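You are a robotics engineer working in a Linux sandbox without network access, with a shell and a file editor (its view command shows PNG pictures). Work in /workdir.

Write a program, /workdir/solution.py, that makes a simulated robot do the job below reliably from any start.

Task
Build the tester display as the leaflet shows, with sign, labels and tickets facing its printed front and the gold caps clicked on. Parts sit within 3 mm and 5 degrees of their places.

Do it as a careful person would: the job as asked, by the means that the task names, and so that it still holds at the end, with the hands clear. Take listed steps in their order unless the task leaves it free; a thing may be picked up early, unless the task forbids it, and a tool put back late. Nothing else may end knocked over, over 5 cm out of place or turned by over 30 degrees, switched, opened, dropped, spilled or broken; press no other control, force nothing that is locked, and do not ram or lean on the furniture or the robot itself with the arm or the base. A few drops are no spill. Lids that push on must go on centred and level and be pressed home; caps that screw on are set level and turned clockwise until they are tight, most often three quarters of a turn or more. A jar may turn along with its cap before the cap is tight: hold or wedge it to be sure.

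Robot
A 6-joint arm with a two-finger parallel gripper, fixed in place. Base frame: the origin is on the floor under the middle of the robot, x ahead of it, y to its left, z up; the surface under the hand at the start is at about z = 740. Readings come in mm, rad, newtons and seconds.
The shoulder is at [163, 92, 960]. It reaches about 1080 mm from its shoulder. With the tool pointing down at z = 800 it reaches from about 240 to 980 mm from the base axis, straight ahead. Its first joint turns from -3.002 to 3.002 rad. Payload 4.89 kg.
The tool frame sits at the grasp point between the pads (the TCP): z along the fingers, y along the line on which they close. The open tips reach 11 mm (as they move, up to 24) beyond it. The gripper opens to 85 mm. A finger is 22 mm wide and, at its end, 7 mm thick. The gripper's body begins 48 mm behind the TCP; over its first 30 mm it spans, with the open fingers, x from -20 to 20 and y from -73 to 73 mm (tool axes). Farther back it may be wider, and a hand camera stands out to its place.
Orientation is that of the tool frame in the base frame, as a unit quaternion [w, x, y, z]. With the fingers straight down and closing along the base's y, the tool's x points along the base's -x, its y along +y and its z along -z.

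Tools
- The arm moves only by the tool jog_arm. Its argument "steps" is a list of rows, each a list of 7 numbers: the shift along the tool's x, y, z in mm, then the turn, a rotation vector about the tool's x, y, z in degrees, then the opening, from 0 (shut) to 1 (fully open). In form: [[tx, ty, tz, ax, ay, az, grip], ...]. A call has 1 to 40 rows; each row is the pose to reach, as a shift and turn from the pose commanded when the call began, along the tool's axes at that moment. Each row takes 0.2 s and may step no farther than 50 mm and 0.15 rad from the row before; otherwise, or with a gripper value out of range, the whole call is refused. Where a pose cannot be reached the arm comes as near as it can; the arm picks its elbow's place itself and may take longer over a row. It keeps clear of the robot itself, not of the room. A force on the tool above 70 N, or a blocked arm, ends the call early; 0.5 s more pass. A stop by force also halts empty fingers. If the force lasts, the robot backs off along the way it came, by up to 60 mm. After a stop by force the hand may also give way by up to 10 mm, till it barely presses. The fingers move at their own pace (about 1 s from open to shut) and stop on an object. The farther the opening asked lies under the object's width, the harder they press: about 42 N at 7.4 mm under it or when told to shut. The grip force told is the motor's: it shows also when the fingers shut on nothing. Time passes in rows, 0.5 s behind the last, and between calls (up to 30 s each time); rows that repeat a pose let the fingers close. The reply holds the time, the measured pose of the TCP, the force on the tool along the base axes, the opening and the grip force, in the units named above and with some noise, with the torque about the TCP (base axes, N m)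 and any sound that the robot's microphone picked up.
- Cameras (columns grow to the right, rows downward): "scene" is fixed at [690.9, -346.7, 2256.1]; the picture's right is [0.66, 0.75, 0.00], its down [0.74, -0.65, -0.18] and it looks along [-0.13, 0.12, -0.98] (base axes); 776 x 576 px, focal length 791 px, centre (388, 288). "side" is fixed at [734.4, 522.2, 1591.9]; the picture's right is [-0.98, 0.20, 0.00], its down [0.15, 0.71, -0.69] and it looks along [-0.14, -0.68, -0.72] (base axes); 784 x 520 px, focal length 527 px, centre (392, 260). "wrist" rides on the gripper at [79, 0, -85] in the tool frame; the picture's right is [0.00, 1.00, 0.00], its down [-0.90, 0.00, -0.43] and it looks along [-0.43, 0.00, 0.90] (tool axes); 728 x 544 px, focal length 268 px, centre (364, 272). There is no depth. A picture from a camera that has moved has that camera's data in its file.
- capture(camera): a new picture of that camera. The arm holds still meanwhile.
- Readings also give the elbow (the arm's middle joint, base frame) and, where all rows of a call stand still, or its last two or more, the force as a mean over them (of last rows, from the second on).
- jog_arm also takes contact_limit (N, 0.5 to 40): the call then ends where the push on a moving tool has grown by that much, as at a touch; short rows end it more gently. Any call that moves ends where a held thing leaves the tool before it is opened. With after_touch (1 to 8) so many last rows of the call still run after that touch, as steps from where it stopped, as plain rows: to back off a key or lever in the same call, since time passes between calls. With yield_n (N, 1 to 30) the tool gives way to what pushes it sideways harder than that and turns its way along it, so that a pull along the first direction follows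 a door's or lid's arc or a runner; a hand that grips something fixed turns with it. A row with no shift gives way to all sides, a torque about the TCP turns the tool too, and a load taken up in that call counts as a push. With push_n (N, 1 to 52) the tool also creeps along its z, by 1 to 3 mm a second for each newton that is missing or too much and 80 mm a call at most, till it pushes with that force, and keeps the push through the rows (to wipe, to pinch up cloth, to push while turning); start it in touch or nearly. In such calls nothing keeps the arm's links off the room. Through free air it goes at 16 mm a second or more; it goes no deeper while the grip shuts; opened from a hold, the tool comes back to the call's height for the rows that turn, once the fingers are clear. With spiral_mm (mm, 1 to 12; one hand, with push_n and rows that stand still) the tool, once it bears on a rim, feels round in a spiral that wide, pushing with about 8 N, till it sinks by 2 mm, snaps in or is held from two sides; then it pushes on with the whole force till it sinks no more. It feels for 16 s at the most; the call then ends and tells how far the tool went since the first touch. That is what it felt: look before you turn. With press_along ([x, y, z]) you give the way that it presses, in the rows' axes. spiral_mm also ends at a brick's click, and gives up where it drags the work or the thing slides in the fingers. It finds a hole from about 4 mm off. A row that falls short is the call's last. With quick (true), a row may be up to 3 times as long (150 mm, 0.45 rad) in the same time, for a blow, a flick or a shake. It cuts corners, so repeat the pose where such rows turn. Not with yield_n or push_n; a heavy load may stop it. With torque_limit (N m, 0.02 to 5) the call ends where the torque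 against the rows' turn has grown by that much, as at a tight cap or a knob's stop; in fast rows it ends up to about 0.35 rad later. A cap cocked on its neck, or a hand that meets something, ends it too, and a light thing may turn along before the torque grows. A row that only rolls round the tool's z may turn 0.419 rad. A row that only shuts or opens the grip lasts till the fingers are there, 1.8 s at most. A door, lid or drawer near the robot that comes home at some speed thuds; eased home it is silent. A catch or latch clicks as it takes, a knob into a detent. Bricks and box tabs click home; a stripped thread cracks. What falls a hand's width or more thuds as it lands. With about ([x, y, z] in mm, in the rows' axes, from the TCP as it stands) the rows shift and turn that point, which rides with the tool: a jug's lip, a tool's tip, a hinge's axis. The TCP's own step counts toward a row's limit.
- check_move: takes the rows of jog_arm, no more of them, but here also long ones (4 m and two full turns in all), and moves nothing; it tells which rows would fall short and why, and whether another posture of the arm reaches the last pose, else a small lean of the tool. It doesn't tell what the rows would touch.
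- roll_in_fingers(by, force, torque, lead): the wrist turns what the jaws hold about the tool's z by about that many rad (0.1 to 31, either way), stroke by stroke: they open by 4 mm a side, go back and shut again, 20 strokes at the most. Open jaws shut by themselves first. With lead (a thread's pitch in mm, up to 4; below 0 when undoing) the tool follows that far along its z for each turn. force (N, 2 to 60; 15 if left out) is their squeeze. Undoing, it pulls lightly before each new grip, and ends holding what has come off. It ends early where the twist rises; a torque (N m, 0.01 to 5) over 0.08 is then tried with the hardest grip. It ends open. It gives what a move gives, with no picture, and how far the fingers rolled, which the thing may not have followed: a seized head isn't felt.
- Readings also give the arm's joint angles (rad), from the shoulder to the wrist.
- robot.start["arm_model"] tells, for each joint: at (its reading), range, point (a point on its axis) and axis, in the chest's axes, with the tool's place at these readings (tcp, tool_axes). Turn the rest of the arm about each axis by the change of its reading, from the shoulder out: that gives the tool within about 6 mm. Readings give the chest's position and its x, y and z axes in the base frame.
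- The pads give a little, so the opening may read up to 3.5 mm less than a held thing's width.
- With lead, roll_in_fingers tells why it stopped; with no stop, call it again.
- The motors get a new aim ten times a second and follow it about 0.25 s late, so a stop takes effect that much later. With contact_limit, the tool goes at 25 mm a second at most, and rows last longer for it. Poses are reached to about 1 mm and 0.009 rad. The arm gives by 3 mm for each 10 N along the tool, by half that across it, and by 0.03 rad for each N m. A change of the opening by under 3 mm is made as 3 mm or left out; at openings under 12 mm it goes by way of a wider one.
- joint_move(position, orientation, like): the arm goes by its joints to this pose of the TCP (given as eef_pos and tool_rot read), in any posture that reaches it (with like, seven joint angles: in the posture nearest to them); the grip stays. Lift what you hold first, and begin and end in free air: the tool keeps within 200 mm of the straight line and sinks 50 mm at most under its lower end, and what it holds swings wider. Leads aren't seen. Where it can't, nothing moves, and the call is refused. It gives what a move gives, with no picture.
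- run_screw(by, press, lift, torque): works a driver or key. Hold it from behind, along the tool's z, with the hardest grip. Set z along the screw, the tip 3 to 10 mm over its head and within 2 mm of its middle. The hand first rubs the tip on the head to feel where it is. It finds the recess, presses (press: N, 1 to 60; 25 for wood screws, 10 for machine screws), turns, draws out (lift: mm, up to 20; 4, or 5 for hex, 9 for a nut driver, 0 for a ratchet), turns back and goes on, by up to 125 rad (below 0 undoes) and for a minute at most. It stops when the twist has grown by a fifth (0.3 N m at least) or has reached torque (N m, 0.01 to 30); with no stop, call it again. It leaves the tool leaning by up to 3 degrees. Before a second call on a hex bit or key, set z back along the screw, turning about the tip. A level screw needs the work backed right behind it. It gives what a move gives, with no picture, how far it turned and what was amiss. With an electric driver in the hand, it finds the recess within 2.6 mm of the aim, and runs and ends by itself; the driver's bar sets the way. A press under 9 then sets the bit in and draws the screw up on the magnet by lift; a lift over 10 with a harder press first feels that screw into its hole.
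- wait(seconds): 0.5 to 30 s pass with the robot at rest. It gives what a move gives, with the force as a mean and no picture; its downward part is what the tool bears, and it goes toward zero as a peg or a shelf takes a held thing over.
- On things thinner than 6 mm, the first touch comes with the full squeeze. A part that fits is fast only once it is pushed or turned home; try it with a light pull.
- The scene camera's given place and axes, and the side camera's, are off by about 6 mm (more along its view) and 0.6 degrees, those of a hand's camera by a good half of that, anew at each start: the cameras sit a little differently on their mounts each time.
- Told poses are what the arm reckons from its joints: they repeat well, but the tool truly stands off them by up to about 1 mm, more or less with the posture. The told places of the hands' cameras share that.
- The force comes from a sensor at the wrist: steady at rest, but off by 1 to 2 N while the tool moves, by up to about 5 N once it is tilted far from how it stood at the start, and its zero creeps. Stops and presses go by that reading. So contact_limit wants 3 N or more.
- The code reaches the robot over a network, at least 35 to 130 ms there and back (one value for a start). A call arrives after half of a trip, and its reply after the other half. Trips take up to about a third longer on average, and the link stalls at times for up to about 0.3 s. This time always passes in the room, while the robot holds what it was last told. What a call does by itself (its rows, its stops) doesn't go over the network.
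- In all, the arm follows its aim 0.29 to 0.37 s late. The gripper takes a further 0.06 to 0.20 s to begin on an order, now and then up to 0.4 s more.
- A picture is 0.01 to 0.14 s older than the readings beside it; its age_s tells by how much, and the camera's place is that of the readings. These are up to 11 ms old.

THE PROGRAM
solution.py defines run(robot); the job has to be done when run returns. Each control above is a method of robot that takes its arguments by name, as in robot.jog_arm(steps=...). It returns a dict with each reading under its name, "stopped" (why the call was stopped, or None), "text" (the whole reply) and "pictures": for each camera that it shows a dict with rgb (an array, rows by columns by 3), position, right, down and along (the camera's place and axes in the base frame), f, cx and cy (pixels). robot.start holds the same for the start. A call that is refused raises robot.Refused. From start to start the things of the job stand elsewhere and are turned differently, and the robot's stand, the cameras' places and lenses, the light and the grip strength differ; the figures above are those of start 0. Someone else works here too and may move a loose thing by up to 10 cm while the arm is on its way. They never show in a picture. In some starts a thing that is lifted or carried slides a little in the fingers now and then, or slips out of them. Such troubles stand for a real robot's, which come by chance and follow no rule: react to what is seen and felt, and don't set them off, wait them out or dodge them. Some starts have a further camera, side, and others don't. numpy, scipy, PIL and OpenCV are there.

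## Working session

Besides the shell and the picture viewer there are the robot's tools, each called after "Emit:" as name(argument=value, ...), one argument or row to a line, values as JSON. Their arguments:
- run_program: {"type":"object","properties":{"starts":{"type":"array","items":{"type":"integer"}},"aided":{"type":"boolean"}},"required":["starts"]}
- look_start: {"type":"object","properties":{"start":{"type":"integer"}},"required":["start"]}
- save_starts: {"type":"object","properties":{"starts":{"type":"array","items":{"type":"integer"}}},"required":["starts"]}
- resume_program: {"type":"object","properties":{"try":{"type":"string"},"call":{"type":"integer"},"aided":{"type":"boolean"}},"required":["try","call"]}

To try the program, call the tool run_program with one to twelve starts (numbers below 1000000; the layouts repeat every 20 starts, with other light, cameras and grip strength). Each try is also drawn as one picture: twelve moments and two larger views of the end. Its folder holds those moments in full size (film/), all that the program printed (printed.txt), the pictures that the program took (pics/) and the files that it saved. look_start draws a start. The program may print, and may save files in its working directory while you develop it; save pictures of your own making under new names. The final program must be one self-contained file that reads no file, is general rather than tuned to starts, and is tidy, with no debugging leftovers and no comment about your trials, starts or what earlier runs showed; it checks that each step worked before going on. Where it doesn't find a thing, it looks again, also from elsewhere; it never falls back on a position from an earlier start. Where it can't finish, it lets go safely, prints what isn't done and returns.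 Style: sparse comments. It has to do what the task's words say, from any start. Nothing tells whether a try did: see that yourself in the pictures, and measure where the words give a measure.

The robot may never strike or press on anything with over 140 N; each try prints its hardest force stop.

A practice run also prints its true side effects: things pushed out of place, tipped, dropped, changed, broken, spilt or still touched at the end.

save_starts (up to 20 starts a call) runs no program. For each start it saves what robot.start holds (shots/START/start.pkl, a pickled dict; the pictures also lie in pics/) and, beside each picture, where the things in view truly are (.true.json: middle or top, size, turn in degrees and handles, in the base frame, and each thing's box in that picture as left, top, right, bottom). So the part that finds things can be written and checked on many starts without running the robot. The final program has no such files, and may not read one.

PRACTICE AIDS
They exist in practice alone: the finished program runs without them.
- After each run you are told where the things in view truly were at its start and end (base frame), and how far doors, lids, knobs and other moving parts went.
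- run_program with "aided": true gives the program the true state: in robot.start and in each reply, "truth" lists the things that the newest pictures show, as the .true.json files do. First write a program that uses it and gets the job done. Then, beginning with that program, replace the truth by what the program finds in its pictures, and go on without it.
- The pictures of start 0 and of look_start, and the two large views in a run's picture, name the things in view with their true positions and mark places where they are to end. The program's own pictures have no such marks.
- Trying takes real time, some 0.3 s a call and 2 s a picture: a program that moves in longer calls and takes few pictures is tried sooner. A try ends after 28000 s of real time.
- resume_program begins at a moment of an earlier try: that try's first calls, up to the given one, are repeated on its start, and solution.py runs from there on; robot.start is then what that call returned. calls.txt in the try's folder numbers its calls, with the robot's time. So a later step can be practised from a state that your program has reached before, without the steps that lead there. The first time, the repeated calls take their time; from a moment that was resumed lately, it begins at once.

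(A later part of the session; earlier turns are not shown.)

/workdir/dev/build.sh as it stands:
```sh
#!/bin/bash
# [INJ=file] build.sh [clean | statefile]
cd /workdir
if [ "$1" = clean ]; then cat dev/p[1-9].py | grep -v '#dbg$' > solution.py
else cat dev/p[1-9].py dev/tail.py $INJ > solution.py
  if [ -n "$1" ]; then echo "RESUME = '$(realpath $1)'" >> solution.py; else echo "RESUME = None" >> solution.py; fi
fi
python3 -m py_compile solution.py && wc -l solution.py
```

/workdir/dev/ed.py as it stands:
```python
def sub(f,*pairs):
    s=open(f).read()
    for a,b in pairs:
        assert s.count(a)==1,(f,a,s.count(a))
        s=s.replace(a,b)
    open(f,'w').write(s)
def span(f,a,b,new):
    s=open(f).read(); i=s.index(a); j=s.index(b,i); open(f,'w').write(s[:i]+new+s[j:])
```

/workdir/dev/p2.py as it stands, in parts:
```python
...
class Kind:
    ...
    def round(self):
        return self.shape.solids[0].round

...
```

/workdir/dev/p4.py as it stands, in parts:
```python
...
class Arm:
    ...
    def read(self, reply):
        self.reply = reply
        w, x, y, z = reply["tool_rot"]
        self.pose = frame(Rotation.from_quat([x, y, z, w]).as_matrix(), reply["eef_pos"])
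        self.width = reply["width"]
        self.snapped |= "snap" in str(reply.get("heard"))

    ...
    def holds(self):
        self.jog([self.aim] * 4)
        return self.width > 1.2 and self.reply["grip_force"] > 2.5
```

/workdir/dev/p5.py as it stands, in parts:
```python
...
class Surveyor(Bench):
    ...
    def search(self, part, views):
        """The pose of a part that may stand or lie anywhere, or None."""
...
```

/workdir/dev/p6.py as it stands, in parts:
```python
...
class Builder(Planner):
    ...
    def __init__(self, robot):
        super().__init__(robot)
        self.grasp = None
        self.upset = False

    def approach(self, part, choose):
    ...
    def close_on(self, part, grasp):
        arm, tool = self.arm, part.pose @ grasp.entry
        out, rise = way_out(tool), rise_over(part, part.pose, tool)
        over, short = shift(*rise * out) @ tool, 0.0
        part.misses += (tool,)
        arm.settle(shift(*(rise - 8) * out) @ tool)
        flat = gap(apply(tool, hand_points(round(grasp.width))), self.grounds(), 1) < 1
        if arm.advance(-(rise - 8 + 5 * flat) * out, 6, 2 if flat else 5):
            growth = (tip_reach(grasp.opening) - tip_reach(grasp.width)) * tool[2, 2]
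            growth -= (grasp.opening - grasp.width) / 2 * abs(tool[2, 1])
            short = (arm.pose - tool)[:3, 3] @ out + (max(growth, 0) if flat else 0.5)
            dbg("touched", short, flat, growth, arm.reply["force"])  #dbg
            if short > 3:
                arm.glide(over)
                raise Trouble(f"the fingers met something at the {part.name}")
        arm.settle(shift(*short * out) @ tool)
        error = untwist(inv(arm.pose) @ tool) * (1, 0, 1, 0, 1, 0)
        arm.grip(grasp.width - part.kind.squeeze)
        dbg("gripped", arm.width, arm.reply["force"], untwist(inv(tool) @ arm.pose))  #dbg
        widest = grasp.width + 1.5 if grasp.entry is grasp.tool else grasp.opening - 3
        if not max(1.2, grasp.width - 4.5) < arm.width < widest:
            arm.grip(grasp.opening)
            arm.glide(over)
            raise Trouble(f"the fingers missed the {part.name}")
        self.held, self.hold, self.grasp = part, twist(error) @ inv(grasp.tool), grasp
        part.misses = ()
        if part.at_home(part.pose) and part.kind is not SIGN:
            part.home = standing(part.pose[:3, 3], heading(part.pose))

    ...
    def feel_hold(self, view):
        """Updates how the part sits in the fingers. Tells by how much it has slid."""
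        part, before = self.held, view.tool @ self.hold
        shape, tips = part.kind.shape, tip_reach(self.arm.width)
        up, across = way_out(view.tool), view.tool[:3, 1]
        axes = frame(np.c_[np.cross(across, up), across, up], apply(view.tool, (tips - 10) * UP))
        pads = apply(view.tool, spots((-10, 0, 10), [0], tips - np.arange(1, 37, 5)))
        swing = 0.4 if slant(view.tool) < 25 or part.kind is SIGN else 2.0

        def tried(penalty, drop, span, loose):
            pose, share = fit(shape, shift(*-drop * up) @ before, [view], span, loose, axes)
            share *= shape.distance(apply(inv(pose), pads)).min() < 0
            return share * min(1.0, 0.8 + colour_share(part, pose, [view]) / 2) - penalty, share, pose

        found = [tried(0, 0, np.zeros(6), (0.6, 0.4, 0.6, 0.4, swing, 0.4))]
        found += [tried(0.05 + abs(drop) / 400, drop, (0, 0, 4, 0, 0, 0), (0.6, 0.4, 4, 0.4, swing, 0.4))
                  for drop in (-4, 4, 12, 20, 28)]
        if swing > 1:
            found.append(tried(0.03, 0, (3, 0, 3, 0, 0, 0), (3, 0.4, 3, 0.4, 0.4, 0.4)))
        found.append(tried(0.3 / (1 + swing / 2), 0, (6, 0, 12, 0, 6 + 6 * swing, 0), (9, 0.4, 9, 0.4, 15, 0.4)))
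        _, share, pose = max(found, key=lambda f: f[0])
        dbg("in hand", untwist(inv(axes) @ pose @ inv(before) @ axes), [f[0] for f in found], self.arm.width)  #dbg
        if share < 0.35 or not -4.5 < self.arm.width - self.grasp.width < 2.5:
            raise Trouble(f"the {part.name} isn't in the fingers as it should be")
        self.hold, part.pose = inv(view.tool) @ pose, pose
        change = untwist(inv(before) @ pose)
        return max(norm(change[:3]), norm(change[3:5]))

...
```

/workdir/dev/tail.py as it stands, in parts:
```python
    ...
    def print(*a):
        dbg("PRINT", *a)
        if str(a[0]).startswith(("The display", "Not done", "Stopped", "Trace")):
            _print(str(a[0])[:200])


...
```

```bash
cd /workdir && cat dev/show.py | head -20; python3 - <<'E'
import cv2,numpy as np
ns=[141,153,161,165,177,185,188,190,192,196,203,205]
ims=[]
for n in ns:
    im=cv2.imread(f'/workdir/runs/029_start272/pics/{n:03d}_wrist.png')
    im=np.clip(im*(200/np.percentile(im,92)),0,255).astype(np.uint8); im=cv2.resize(im,None,fx=.5,fy=.5,interpolation=cv2.INTER_AREA)
    cv2.putText(im,str(n),(5,20),0,.7,(0,255,255),2); ims.append(im)
cv2.imwrite('/tmp/a.png',np.vstack([np.hstack(ims[i:i+4]) for i in range(0,12,4)]))
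E
```

```text
"""show.py run/start n n n ... [name=part] : montage of saved views (nearest at or before n), with the truth of a part"""
exec(open('dev/h.py').read())
r=sys.argv[1]; A=[a for a in sys.argv[2:] if a.isdigit()]; names=[a for a in sys.argv[2:] if not a.isdigit()]
N=sorted(int(os.path.basename(f)[:4]) for f in glob.glob(rundir(r)+'/views/*.pkl')); ims=[]
b=bench_of(r,'before_left_post'); W=int(os.environ.get('W',480)); C=int(os.environ.get('C',3))
for a in A:
    n=max(k for k in N if k<=int(a)); v=view_at(r,n); im=cv2.resize(u8(v),(W,W*3//4),interpolation=cv2.INTER_AREA)
    cv2.putText(im,str(n),(5,20),0,0.7,(255,0,0),2); ims.append(im)
    f=rundir(r)+f'/truth/{n:04d}.pkl'
    for t in pickle.load(open(f,'rb')) if os.path.exists(f) else []:
        if any(x in t['name'] for x in names): print(n,t['name'],'mat',apply(inv(b.mat),t['centre']).round(1),'yaw',round(wrap(t['yaw']-heading(b.mat))),'tilt',t['tilt'],'tcp',apply(inv(b.mat),v.tool[:3,3]).round())
ims+=[ims[0]*0]*(-len(ims)%C)
cv2.imwrite('/tmp/a.png',np.vstack([np.hstack(ims[i:i+C]) for i in range(0,len(ims),C)])[...,::-1])
```

View /tmp/a.png

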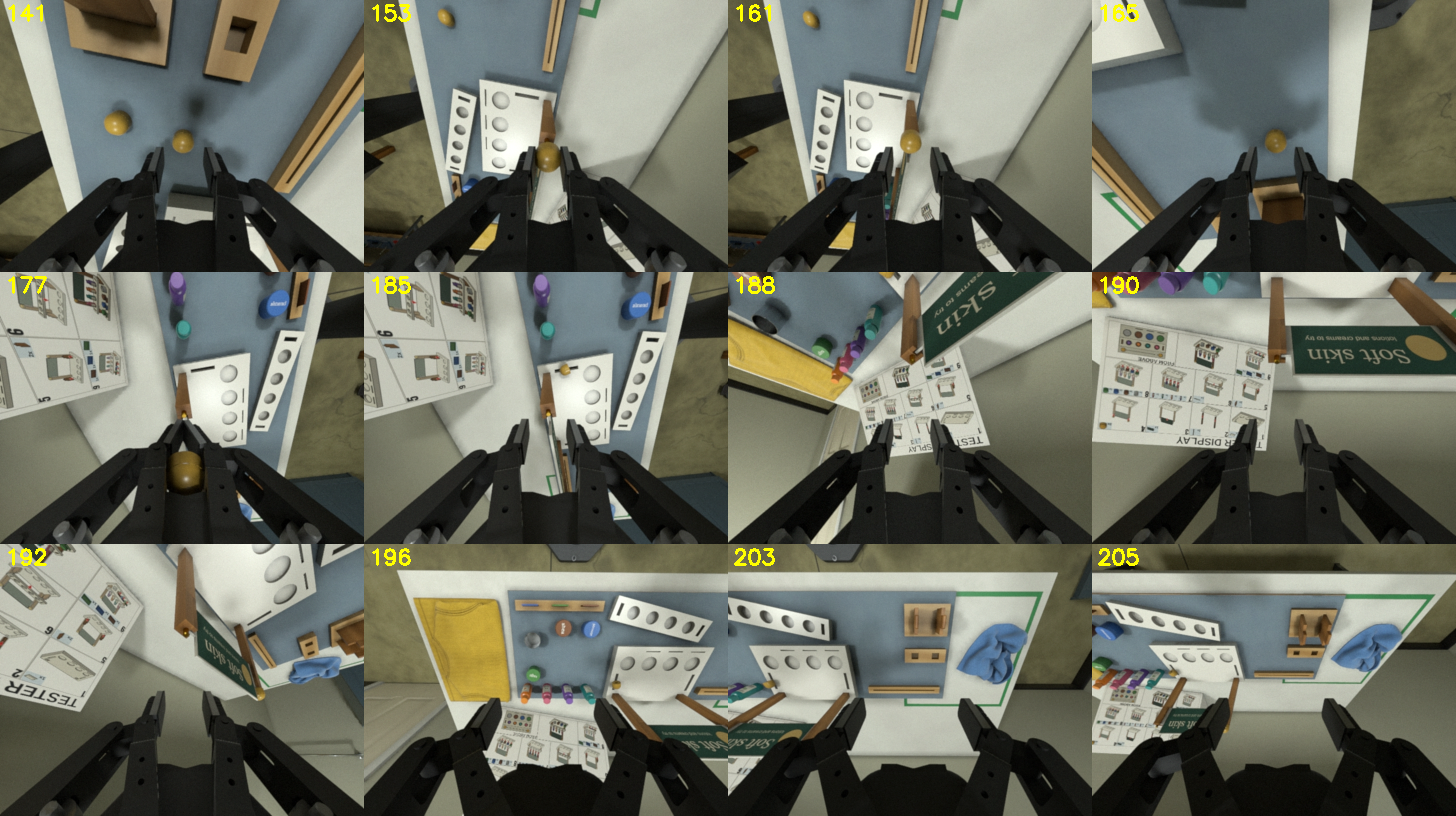

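```bash
cd /workdir; sed -n 128,160p runs/029_start272/calls.txt | tr '\n' ';'; echo; cat runs/029_start272/pics/177_wrist.json | head -c 700; echo; cat dev/exp.sh; grep -n "isn't in the fingers" runs/0{2[2-8]}_start*/dbg.txt | head -20; sed -n 1,60p dev/tail.py
```

```text
128 278.8 s capture;129 280.0 s jog_arm;130 281.3 s jog_arm;131 282.3 s jog_arm;132 284.1 s jog_arm;133 286.5 s jog_arm;134 288.3 s jog_arm;135 290.7 s jog_arm;136 290.7 s capture;137 300.2 s jog_arm;138 302.3 s jog_arm;139 302.4 s capture;140 303.4 s jog_arm;141 304.3 s jog_arm;142 305.3 s jog_arm;143 306.2 s jog_arm;144 308.1 s jog_arm;145 309.1 s jog_arm;146 310.0 s jog_arm;147 311.4 s jog_arm;148 313.3 s jog_arm;149 319.6 s jog_arm;150 319.6 s capture;151 320.8 s jog_arm;152 322.4 s jog_arm;153 323.3 s jog_arm;154 325.0 s jog_arm;155 327.3 s jog_arm;156 328.5 s jog_arm;157 330.2 s jog_arm;158 330.3 s capture;159 338.1 s jog_arm;160 338.2 s capture;
{"position": [530.0, -559.1, 1106.8], "right": [-0.5758, 0.8176, -0.0005], "down": [0.7391, 0.5207, 0.4272], "along": [0.3495, 0.2457, -0.9041], "f": 267.6, "cx": 364.0, "cy": 272.0, "age_s": 0.109}
#!/bin/bash
# exp.sh statefile <<< body  : builds a throw-away experiment that starts from a saved state
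cd /workdir; dev/build.sh $1 >/dev/null
{ echo "def _run(robot):"; echo "    b = Builder(robot); _load(b, _S['resume']); P = {p.name: p for p in b.parts}; arm = b.arm"; sed 's/^/    /'; } >> solution.py
python3 -m py_compile solution.py


# ---- debugging trailer
import os as _os, pickle as _pickle, time as _time, traceback as _tb
np.set_printoptions(precision=2, suppress=True, linewidth=220)
_S = {"calls": 0, "time": 0.0, "views": [], "file": None}


def _fmt(a):
    if isinstance(a, (float, np.floating)):
        return f"{a:.2f}"
    if isinstance(a, (list, tuple)):
        return "[" + " ".join(_fmt(x) for x in a) + "]"
    return str(a)


def dbg(*a, level=1):
    if _S["file"] is None:
        _S["file"] = open("dbg.txt", "a")
    _S["file"].write(f"{level} #{_S['calls']} t={_S['time']:.0f} c={_time.process_time():.0f} " + " ".join(_fmt(x) for x in a) + "\n")
    _S["file"].flush()


_print = print
if __name__ != "__main__":
    def print(*a):
        dbg("PRINT", *a)
        if str(a[0]).startswith(("The display", "Not done", "Stopped", "Trace")):
            _print(str(a[0])[:200])


def dbg_view(view):
    _os.makedirs("views", exist_ok=True)
    d = dict(view.__dict__)
    d["rgb"] = np.clip(view.rgb, 0, 255).astype(np.uint8)
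    d["blockers"] = [(s.half, s.round, s.pose) for s in view.blockers]
    _pickle.dump(d, open(f"views/{_S['calls']:04d}.pkl", "wb"))


_PF = ("pose", "home", "misses", "last_seen", "doubted", "done", "clicked", "flaw")


def _dump(b):
    return dict(leaflet=b.leaflet, mat=b.mat, base=b.base, error=b.error, surveyed=b.surveyed, upset=b.upset,
                balance=b.balance, sharpening=b.sharpening, mounts=b.mounts, held=b.held and b.held.name, hold=b.hold,
                grasp=b.grasp and (b.grasp.tool, b.grasp.width, b.grasp.opening),
                parts={p.name: {k: getattr(p, k) for k in _PF} for p in b.parts}, aim=b.arm.aim, opening=b.arm.opening,
                start={k: v for k, v in _S["start"].items() if k != "pictures"}, calls=_S["calls"])


def _load(b, d):
    b.mat, b.base, b.error, b.balance, b.mounts, b.hold = (d[k] for k in ("mat", "base", "error", "balance", "mounts", "hold"))
    b.surveyed, b.upset = d.get("surveyed", True), d.get("upset", False)
    b.leaflet, b.sharpening = d.get("leaflet"), d.get("sharpening", 0.0)
    b.grasp = d.get("grasp") and Grasp(*(*d["grasp"], 40)[:3])
    racks = [p[:3, 3] for h, r, p in d.get("racks", [])]
    b.parts = [p for p in b.parts if p.name in d["parts"]]
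    for p in b.parts:
        v = d["parts"][p.name]
        if isinstance(v, dict):grep: runs/0{2[2-8]}_start*/dbg.txt: No such file or directory
```

```bash
cd /workdir && ls runs | sed 's/_.*//' | uniq -c | tr '\n' ' '; ls runs/028_start254; grep -n "dbg(" dev/p6.py | sed -n 1,40p | cut -c1-200 | grep -i "hold\|held\|slid"; grep -h "in the fingers" runs/02[2-8]_start*/dbg.txt | cut -c1-160 | head; grep -l "in the fingers" runs/02[2-8]_start*/dbg.txt
cat > solution.py <<'E'
def run(robot):
    print({k: v for k, v in robot.start.items() if k in ("width", "grip_force", "force", "text", "heard")})
E
```

```text
      1 002       1 003       1 004       1 005       1 006       1 007       1 008       3 009       1 010       1 011       1 012       1 013       4 014       8 015       1 016      12 017       6 018       6 019       6 020       8 021      12 022      12 023       1 024       1 025      12 026       5 027      12 028      12 029 calls.txt
dbg.txt
film
film.png
pics
printed.txt
solution.py
states
texts.txt
truth
views
531:        dbg("wedge", untwist(inv(self.base) @ arm.pose @ self.hold))  #dbg
1 #158 t=340 c=79 TROUBLE the left cap isn't in the fingers as it should be
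1 #158 t=340 c=79 PRINT At the left cap: the left cap isn't in the fingers as it should be.
1 #421 t=713 c=95 TROUBLE the blue pot has slid in the fingers
1 #421 t=713 c=95 PRINT At the blue pot: the blue pot has slid in the fingers.
1 #148 t=311 c=74 TROUBLE the right cap isn't in the fingers as it should be
1 #148 t=311 c=74 PRINT At the right cap: the right cap isn't in the fingers as it should be.
runs/022_start205/dbg.txt
runs/023_start216/dbg.txt
runs/026_start242/dbg.txt
```

Emit:
resume_program(
  try="029_start272",
  call=149,
)

```text
start 272: the program ran to its end; ended at 320 s after 0 calls; force stops 0; side effects: display finial0 is still touched; picture: runs/030_start272/film.png
truly, at the start (base frame, mm): shelf support middle [786.0, 1.0, 796.0], turned -135.0 degrees; grooved post middle [853.0, -66.0, 862.0], turned -135.0 degrees; shelf support middle [744.0, -41.0, 796.0], turned -135.0 degrees; grooved post middle [811.0, -108.0, 862.0], turned -135.0 degrees; display shelf middle [481.0, -300.0, 758.0], turned -147.0 degrees; header sign middle [873.0, -220.0, 797.0], turned -135.0 degrees; pink tester middle [418.0, -663.0, 793.0], turned -127.0 degrees; teal tester middle [510.0, -571.0, 793.0], turned -147.0 degrees; orange tester middle [372.0, -709.0, 793.0], turned -120.0 degrees; purple tester middle [464.0, -617.0, 793.0], turned -141.0 degrees; green cream pot middle [348.0, -653.0, 767.0], turned -148.0 degrees; green name ticket middle [266.0, -469.0, 767.0], turned -135.0 degrees; blue cream pot middle [365.0, -448.0, 767.0], turned 127.0 degrees; blue name ticket middle [213.0, -522.0, 767.0], turned -135.0 degrees; brown cream pot middle [312.0, -499.0, 767.0], turned -45.0 degrees; brown name ticket middle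 [320.0, -416.0, 767.0], turned -135.0 degrees
truly, at the end (base frame, mm): shelf support middle [786.0, 1.0, 796.0], turned -135.0 degrees; grooved post middle [592.0, -515.0, 866.0], turned 45.0 degrees; shelf support middle [744.0, -41.0, 796.0], turned -135.0 degrees; grooved post middle [744.0, -362.0, 866.0], turned -135.0 degrees; display shelf middle [481.0, -300.0, 758.0], turned -147.0 degrees; header sign middle [667.0, -438.0, 951.0], turned -135.0 degrees; pink tester middle [418.0, -663.0, 793.0], turned -127.0 degrees; teal tester middle [510.0, -571.0, 793.0], turned -147.0 degrees; orange tester middle [372.0, -709.0, 793.0], turned -120.0 degrees; purple tester middle [464.0, -617.0, 793.0], turned -141.0 degrees; green cream pot middle [348.0, -653.0, 767.0], turned -148.0 degrees; green name ticket middle [266.0, -469.0, 767.0], turned -135.0 degrees; blue cream pot middle [365.0, -448.0, 767.0], turned 127.0 degrees; blue name ticket middle [213.0, -522.0, 767.0], turned -135.0 degrees; brown cream pot middle [312.0, -499.0, 767.0], turned -45.0 degrees; brown name ticket middle [320.0, -416.0, 767.0], turned -135.0 degrees
{'text': "time: 319.6\neef_pos: [592.9, -514.7, 1020.3]\ntool_rot: [-0.002, -0.302, 0.953, 0.0]\nforce: [0.4, -0.5, 1.3]\nmoment: [0.08, 0.06, -0.01]\nwidth: 22.1\ngrip_force: 20.3\njoint angles: [-0.949, 0.6, 0.0, 1.094, 1.693, 1.574, -1.564]\nelbow: [205.8, -191.0, 1311.0]\njoints allow a turn about the tool's z of: [4.538, -1.396]\nchest position: [-0.2, -0.0, 959.9]\nchest axes: [[1.0, 0.0, 0.0], [0.0, 1.0, 0.0], [0.0, 0.0, 1.0]]", 'force': [0.4, -0.5, 1.3], 'width': 22.1, 'grip_force': 20.3}
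```

```bash
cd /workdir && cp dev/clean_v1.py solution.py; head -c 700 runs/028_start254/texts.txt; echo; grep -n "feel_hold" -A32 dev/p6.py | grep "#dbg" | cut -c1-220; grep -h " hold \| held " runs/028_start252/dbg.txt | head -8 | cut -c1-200
```

```text
#2 time: 3.3
eef_pos: [870.2, 5.1, 1068.0]
tool_rot: [-0.001, 0.382, 0.924, -0.001]
force: [-1.0, 0.4, 0.2]
moment: [-0.06, -0.14, 0.0]
width: 85.3
grip_force: 0.1
joint angles: [-0.161, 0.827, 0.0, 0.585, 1.408, 1.571, 0.625]
elbow: [370.0, -42.8, 1247.9]
joints allow a turn about the tool's z of: [2.443, -3.665]
chest position: [0.1, -0.1, 960.0]
chest axes: [[1.0, 0.0, 0.0], [0.0, 1.0, 0.0], [0.0, 0.0, 1.0]]
#4 time: 5.8
eef_pos: [735.0, -150.8, 1067.5]
tool_rot: [-0.001, 0.382, 0.924, 0.0]
force: [-0.3, 0.2, -0.1]
moment: [-0.02, -0.03, 0.0]
width: 85.3
grip_force: 0.1
joint angles: [-0.415, 0.459, 0.0, 1.192, 1.649, 1.571, 0.368]
elbow: [235.1, -68.9, 1340.8]
joints allow a turn about t
412-        dbg("in hand", untwist(inv(axes) @ pose @ inv(before) @ axes), [f[0] for f in found], self.arm.width)  #dbg
456-                if part.kind in (POT, TESTER): dbg("in hand facing", angle)  #dbg
461-                dbg("host", host.name, untwist(inv(self.base @ host.place) @ pose), share, level=1 + (not doubt))  #dbg
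566-        dbg("set down", self.height_over(goal.pose))  #dbg
```

```bash
cd /workdir && cat > dev/grips.py <<'E'
import re,glob,sys,collections,numpy as np
rows=collections.defaultdict(list)
for d in sorted(glob.glob('/workdir/runs/02[2368]_start*')):
    T={}
    for m in re.finditer(r'#(\d+) .*?width: ([\d.-]+)\ngrip_force: ([\d.-]+)',open(d+'/texts.txt').read(),re.S): T[int(m[1])]=(float(m[2]),float(m[3]))
    K=sorted(T); name=None
    for l in open(d+'/dbg.txt'):
        m=re.search(r'(left|right|pink|teal|orange|purple|green|blue|brown|steel)?[ _]?(post|sign|cap|support|shelf|tester|pot|cup|ticket)\b',l) if ('approach' in l or 'gripped' in l or 'plan' in l or '==' in l) else None
        if m: name=m[2]
        if ' in hand [' in l:
            n=int(l.split()[1][1:]); k=max(x for x in K if x<=n); i=K.index(k); j=i
            while T[K[j-1]][1]>2 and j>0: j-=1
            sc=re.findall(r'\[([^\]]*)\]',l)[1].split()
            rows[name].append((T[K[j]][0],T[K[j]][1],T[K[min(j+1,i)]][0],T[K[min(j+1,i)]][1],T[k][0],T[k][1],float(sc[0]),max(map(float,sc)),d[-12:],n))
for name,r in rows.items():
    a=np.array([x[:8] for x in r]); print(name,len(r),'first w',np.percentile(a[:,0],[0,50,100]),'f',np.percentile(a[:,1],[0,50,100]),'dw',np.percentile(a[:,4]-a[:,0],[0,2,50,98,100]).round(1),'fr',np.percentile(a[:,5]/a[:,1],[0,2,50,100]).round(2),'best',np.percentile(a[:,7],[0,2,10,50]).round(2))
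    for x in sorted(r,key=lambda x:x[5]/x[1])[:4 if name=='cap' else 1]+sorted(r,key=lambda x:x[7])[:4 if name=='cap' else 1]: print('     ',x)
E
python3 dev/grips.py; sed -n 1,12p runs/028_start252/dbg.txt | cut -c1-120 >/dev/null; grep -n -B8 -m2 " in hand \[" runs/028_start252/dbg.txt | cut -c1-140
```

```text
post 99 first w [17.9 20.  20.2] f [22.1 34.6 46.3] dw [0. 0. 0. 0. 0.] fr [0.97 0.97 1.   1.03] best [0.54 0.62 0.66 0.79]
      (19.9, 29.4, 19.9, 28.9, 19.9, 28.5, 0.8, 0.8, '022_start205', 39)
      (20.1, 36.6, 20.1, 36.3, 20.1, 36.6, 0.54, 0.54, '022_start203', 68)
sign 58 first w [2.6 2.9 3.3] f [23.7 32.6 45. ] dw [-0.5 -0.4  0.   0.   0. ] fr [0.97 0.98 1.   1.03] best [0.54 0.59 0.76 0.86]
      (3.3, 30.9, 3.0, 30.5, 3.0, 29.9, 0.82, 0.82, '022_start211', 90)
      (2.7, 24.0, 2.7, 24.5, 2.7, 24.4, 0.27, 0.54, '028_start257', 87)
cap 103 first w [24.3 24.8 25. ] f [24.2 33.6 44.8] dw [-2.4 -1.2  0.   0.   0. ] fr [0.59 0.6  1.   1.03] best [0.06 0.15 0.59 0.72]
      (24.8, 37.8, 24.8, 37.3, 22.4, 22.2, 0.1, 0.1, '026_start242', 148)
      (24.8, 37.8, 24.8, 37.3, 22.4, 22.4, 0.06, 0.06, '026_start242', 151)
      (24.7, 28.9, 23.5, 16.9, 23.5, 17.4, 0.17, 0.17, '022_start205', 158)
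      (24.7, 28.9, 23.5, 16.9, 23.5, 17.7, 0.15, 0.15, '022_start205', 161)
      (24.8, 37.8, 24.8, 37.3, 22.4, 22.4, 0.06, 0.06, '026_start242', 151)
      (24.8, 37.8, 24.8, 37.3, 22.4, 22.2, 0.1, 0.1, '026_start242', 148)
      (24.7, 28.9, 23.5, 16.9, 23.5, 17.7, 0.15, 0.15, '022_start205', 161)
      (24.7, 28.9, 23.5, 16.9, 23.5, 17.4, 0.17, 0.17, '022_start205', 158)
support 98 first w [ 7.9  8.  28.1] f [27.9  37.35 50.2 ] dw [0. 0. 0. 0. 0.] fr [0.97 0.98 1.   1.03] best [0.42 0.49 0.66 0.74]
      (28.1, 31.6, 28.1, 30.8, 28.1, 30.7, 0.74, 0.76, '028_start254', 238)
      (28.0, 29.0, 28.0, 29.1, 28.0, 28.9, 0.42, 0.42, '023_start220', 351)
shelf 48 first w [30.7 30.8 31.2] f [25.7 35.2 46.7] dw [-0.5 -0.4  0.   0.   0. ] fr [0.96 0.97 0.99 1.02] best [0.64 0.64 0.86 0.88]
      (30.8, 46.2, 30.8, 46.5, 30.4, 44.2, 0.9, 0.9, '022_start202', 216)
      (30.8, 46.2, 30.8, 46.5, 30.4, 45.0, 0.52, 0.64, '022_start202', 214)
tester 192 first w [29.1 29.6 30.1] f [22.6 32.2 46.7] dw [-0.7 -0.3  0.   0.   0. ] fr [0.96 0.97 1.   1.23] best [0.37 0.58 0.68 0.78]
      (29.7, 24.4, 29.7, 23.6, 29.7, 23.5, 0.62, 0.62, '026_start250', 250)
      (30.0, 34.5, 30.0, 35.4, 30.0, 34.5, 0.37, 0.37, '022_start203', 283)
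pot 156 first w [40.7  41.55 42.1 ] f [ 4.7  7.  11.4] dw [-0.4  0.   0.   0.   0.3] fr [0.54 0.87 0.98 1.2 ] best [0.35 0.5  0.55 0.65]
      (40.8, 10.9, 41.1, 6.0, 41.1, 5.9, 0.64, 0.64, '028_start257', 324)
      (41.9, 8.7, 41.9, 8.7, 41.9, 8.8, 0.31, 0.35, '028_start253', 375)
cup 51 first w [39.9 41.5 42.2] f [24.6 34.1 45.8] dw [-0.5  0.   0.   0.   0. ] fr [0.96 0.97 0.99 1.02] best [0.29 0.31 0.36 0.44]
      (41.6, 29.4, 41.1, 28.3, 41.1, 28.1, 0.6, 0.6, '028_start254', 691)
      (41.4, 35.9, 41.4, 35.9, 41.4, 35.1, 0.29, 0.29, '022_start203', 476)
ticket 157 first w [39.9 40.  40.1] f [15.9 17.8 21.1] dw [0. 0. 0. 0. 0.] fr [0.95 0.95 1.   1.32] best [0.32 0.39 0.59 0.78]
      (40.1, 18.6, 40.1, 17.9, 40.1, 17.6, 0.93, 0.93, '022_start205', 527)
      (40.0, 17.8, 40.0, 18.3, 40.0, 17.8, 0.32, 0.32, '022_start207', 420)
111-2 #37 t=113 c=68   jog 9 {'contact_limit': 6} [ 0.77  0.03 -1.14 -0.03 -0.08  0.21] [0.40 0.60 0.00] 34.50 0.10 None 
112-2 #38 t=114 c=68   jog 1 {} [ 0.72  0.24 -1.18 -0.04 -0.11 -0.23] [0.10 0.00 0.50] 34.50 0.10 None 
113-2 #39 t=115 c=68   jog 1 {} [ 0.27 -0.29  0.1  -0.03 -0.08 -0.17] [0.10 0.10 0.00] 34.50 0.00 None 
114-2 #40 t=117 c=68   jog 1 {} [ 0.27 -0.29  0.1  -0.03 -0.08 -0.17] [-0.10 0.00 0.30] 20.00 36.80 None 
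115-1 #40 t=117 c=68 gripped 20.00 [-0.10 0.00 0.30] [-0.05 -0.4  -1.08 -0.04 -0.11 -0.23]
116-2 #41 t=119 c=68   jog 6 {} [ 0.48  0.08  0.4  -0.03 -0.08 -0.17] [0.10 0.20 -1.10] 20.00 36.80 None 
117-2 #41 t=119 c=68  travel 0.12 85 31 [-113.36  136.79  248.17] [17.99 18.00]
118-2 #42 t=126 c=68   jog 31 {} [-0.1   0.57  1.55 -0.11  0.15 -0.25] [0.40 -0.20 -0.40] 20.00 36.60 None 
119:1 #43 t=126 c=68 in hand [ 0.48 -0.12  0.06  0.11  0.04  0.02] [0.79 0.70 0.73 0.47 0.49 0.35 0.53] 20.00
--
147-2 #60 t=155 c=69   jog 9 {'contact_limit': 6} [ 0.21 -0.16 -0.44 -0.05  0.02  0.06] [-0.20 0.20 0.30] 32.00 0.10 None 
148-2 #61 t=156 c=69   jog 1 {} [ 0.04 -0.41 -0.35 -0.11  0.04  0.04] [0.00 -0.10 0.20] 32.00 0.10 None 
149-2 #62 t=158 c=69   jog 1 {} [ 0.03 -0.31 -0.26 -0.19  0.08  0.03] [0.10 0.10 0.40] 20.00 38.70 None 
150-1 #62 t=158 c=69 gripped 20.00 [0.10 0.10 0.40] [ 0.04 -0.41 -0.35 -0.21  0.09  0.04]
151-2 #63 t=160 c=69   jog 6 {} [-0.25 -0.15 -0.16 -0.19  0.08  0.03] [0.00 -0.10 -1.60] 20.00 38.30 None 
152-2 #63 t=160 c=69  travel 0.12 85 43 [101.81 136.49 247.74] [17.76 18.00]
153-2 #64 t=168 c=69   jog 35 {} [ 0.27 -1.22  1.62 -0.43  0.09 -0.07] [0.40 0.20 0.10] 20.00 39.20 None 
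154-2 #65 t=170 c=69   jog 8 {} [ 0.4  -0.63  2.02 -0.47  0.03 -0.22] [0.00 0.00 -0.30] 20.00 38.60 None 
155:1 #66 t=170 c=69 in hand [ 0.19 -0.3  -0.22 -0.28  0.07  0.08] [0.82 0.77 0.77 0.55 0.52 0.47 0.55] 20.00
```

```bash
cd /workdir && grep -n 'grip_force' dev/p?.py && python3 - <<'E'
exec(open('/workdir/dev/ed.py').read())
sub('dev/p4.py',
('''        self.width = reply["width"]\n''','''        self.width, self.grip_force = reply["width"], reply["grip_force"]\n'''),
('''self.reply["grip_force"] > 2.5''','''self.grip_force > 2.5'''))
sub('dev/p6.py',
('''        self.grasp = None
        self.upset = False
''','''        self.grasp, self.firmness = None, 0.0
        self.upset = False
'''),
('''        part.misses = ()
        if part.at_home''','''        self.firmness, part.misses = arm.grip_force, ()
        if part.at_home'''),
('''        if share < 0.35 or not -4.5 <''','''        off_the_pads = part.kind.squeeze > 5 and self.arm.grip_force < 0.78 * self.firmness
        if share < 0.35 or off_the_pads or not -4.5 <'''))
E
dev/build.sh && grep -n "off_the_pads" solution.py
```

```text
dev/p4.py:123:        dbg("  jog", len(rows), options, untwist(inv(self.aim) @ self.pose), self.reply["force"], self.width, self.reply["grip_force"], stopped and stopped[:90], self.reply.get("heard", ""), level=2)  #dbg
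dev/p4.py:178:        return self.width > 1.2 and self.reply["grip_force"] > 2.5
2556 solution.py
2026:        off_the_pads = part.kind.squeeze > 5 and self.arm.grip_force < 0.78 * self.firmness
2027:        if share < 0.35 or off_the_pads or not -4.5 < self.arm.width - self.grasp.width < 2.5:
```

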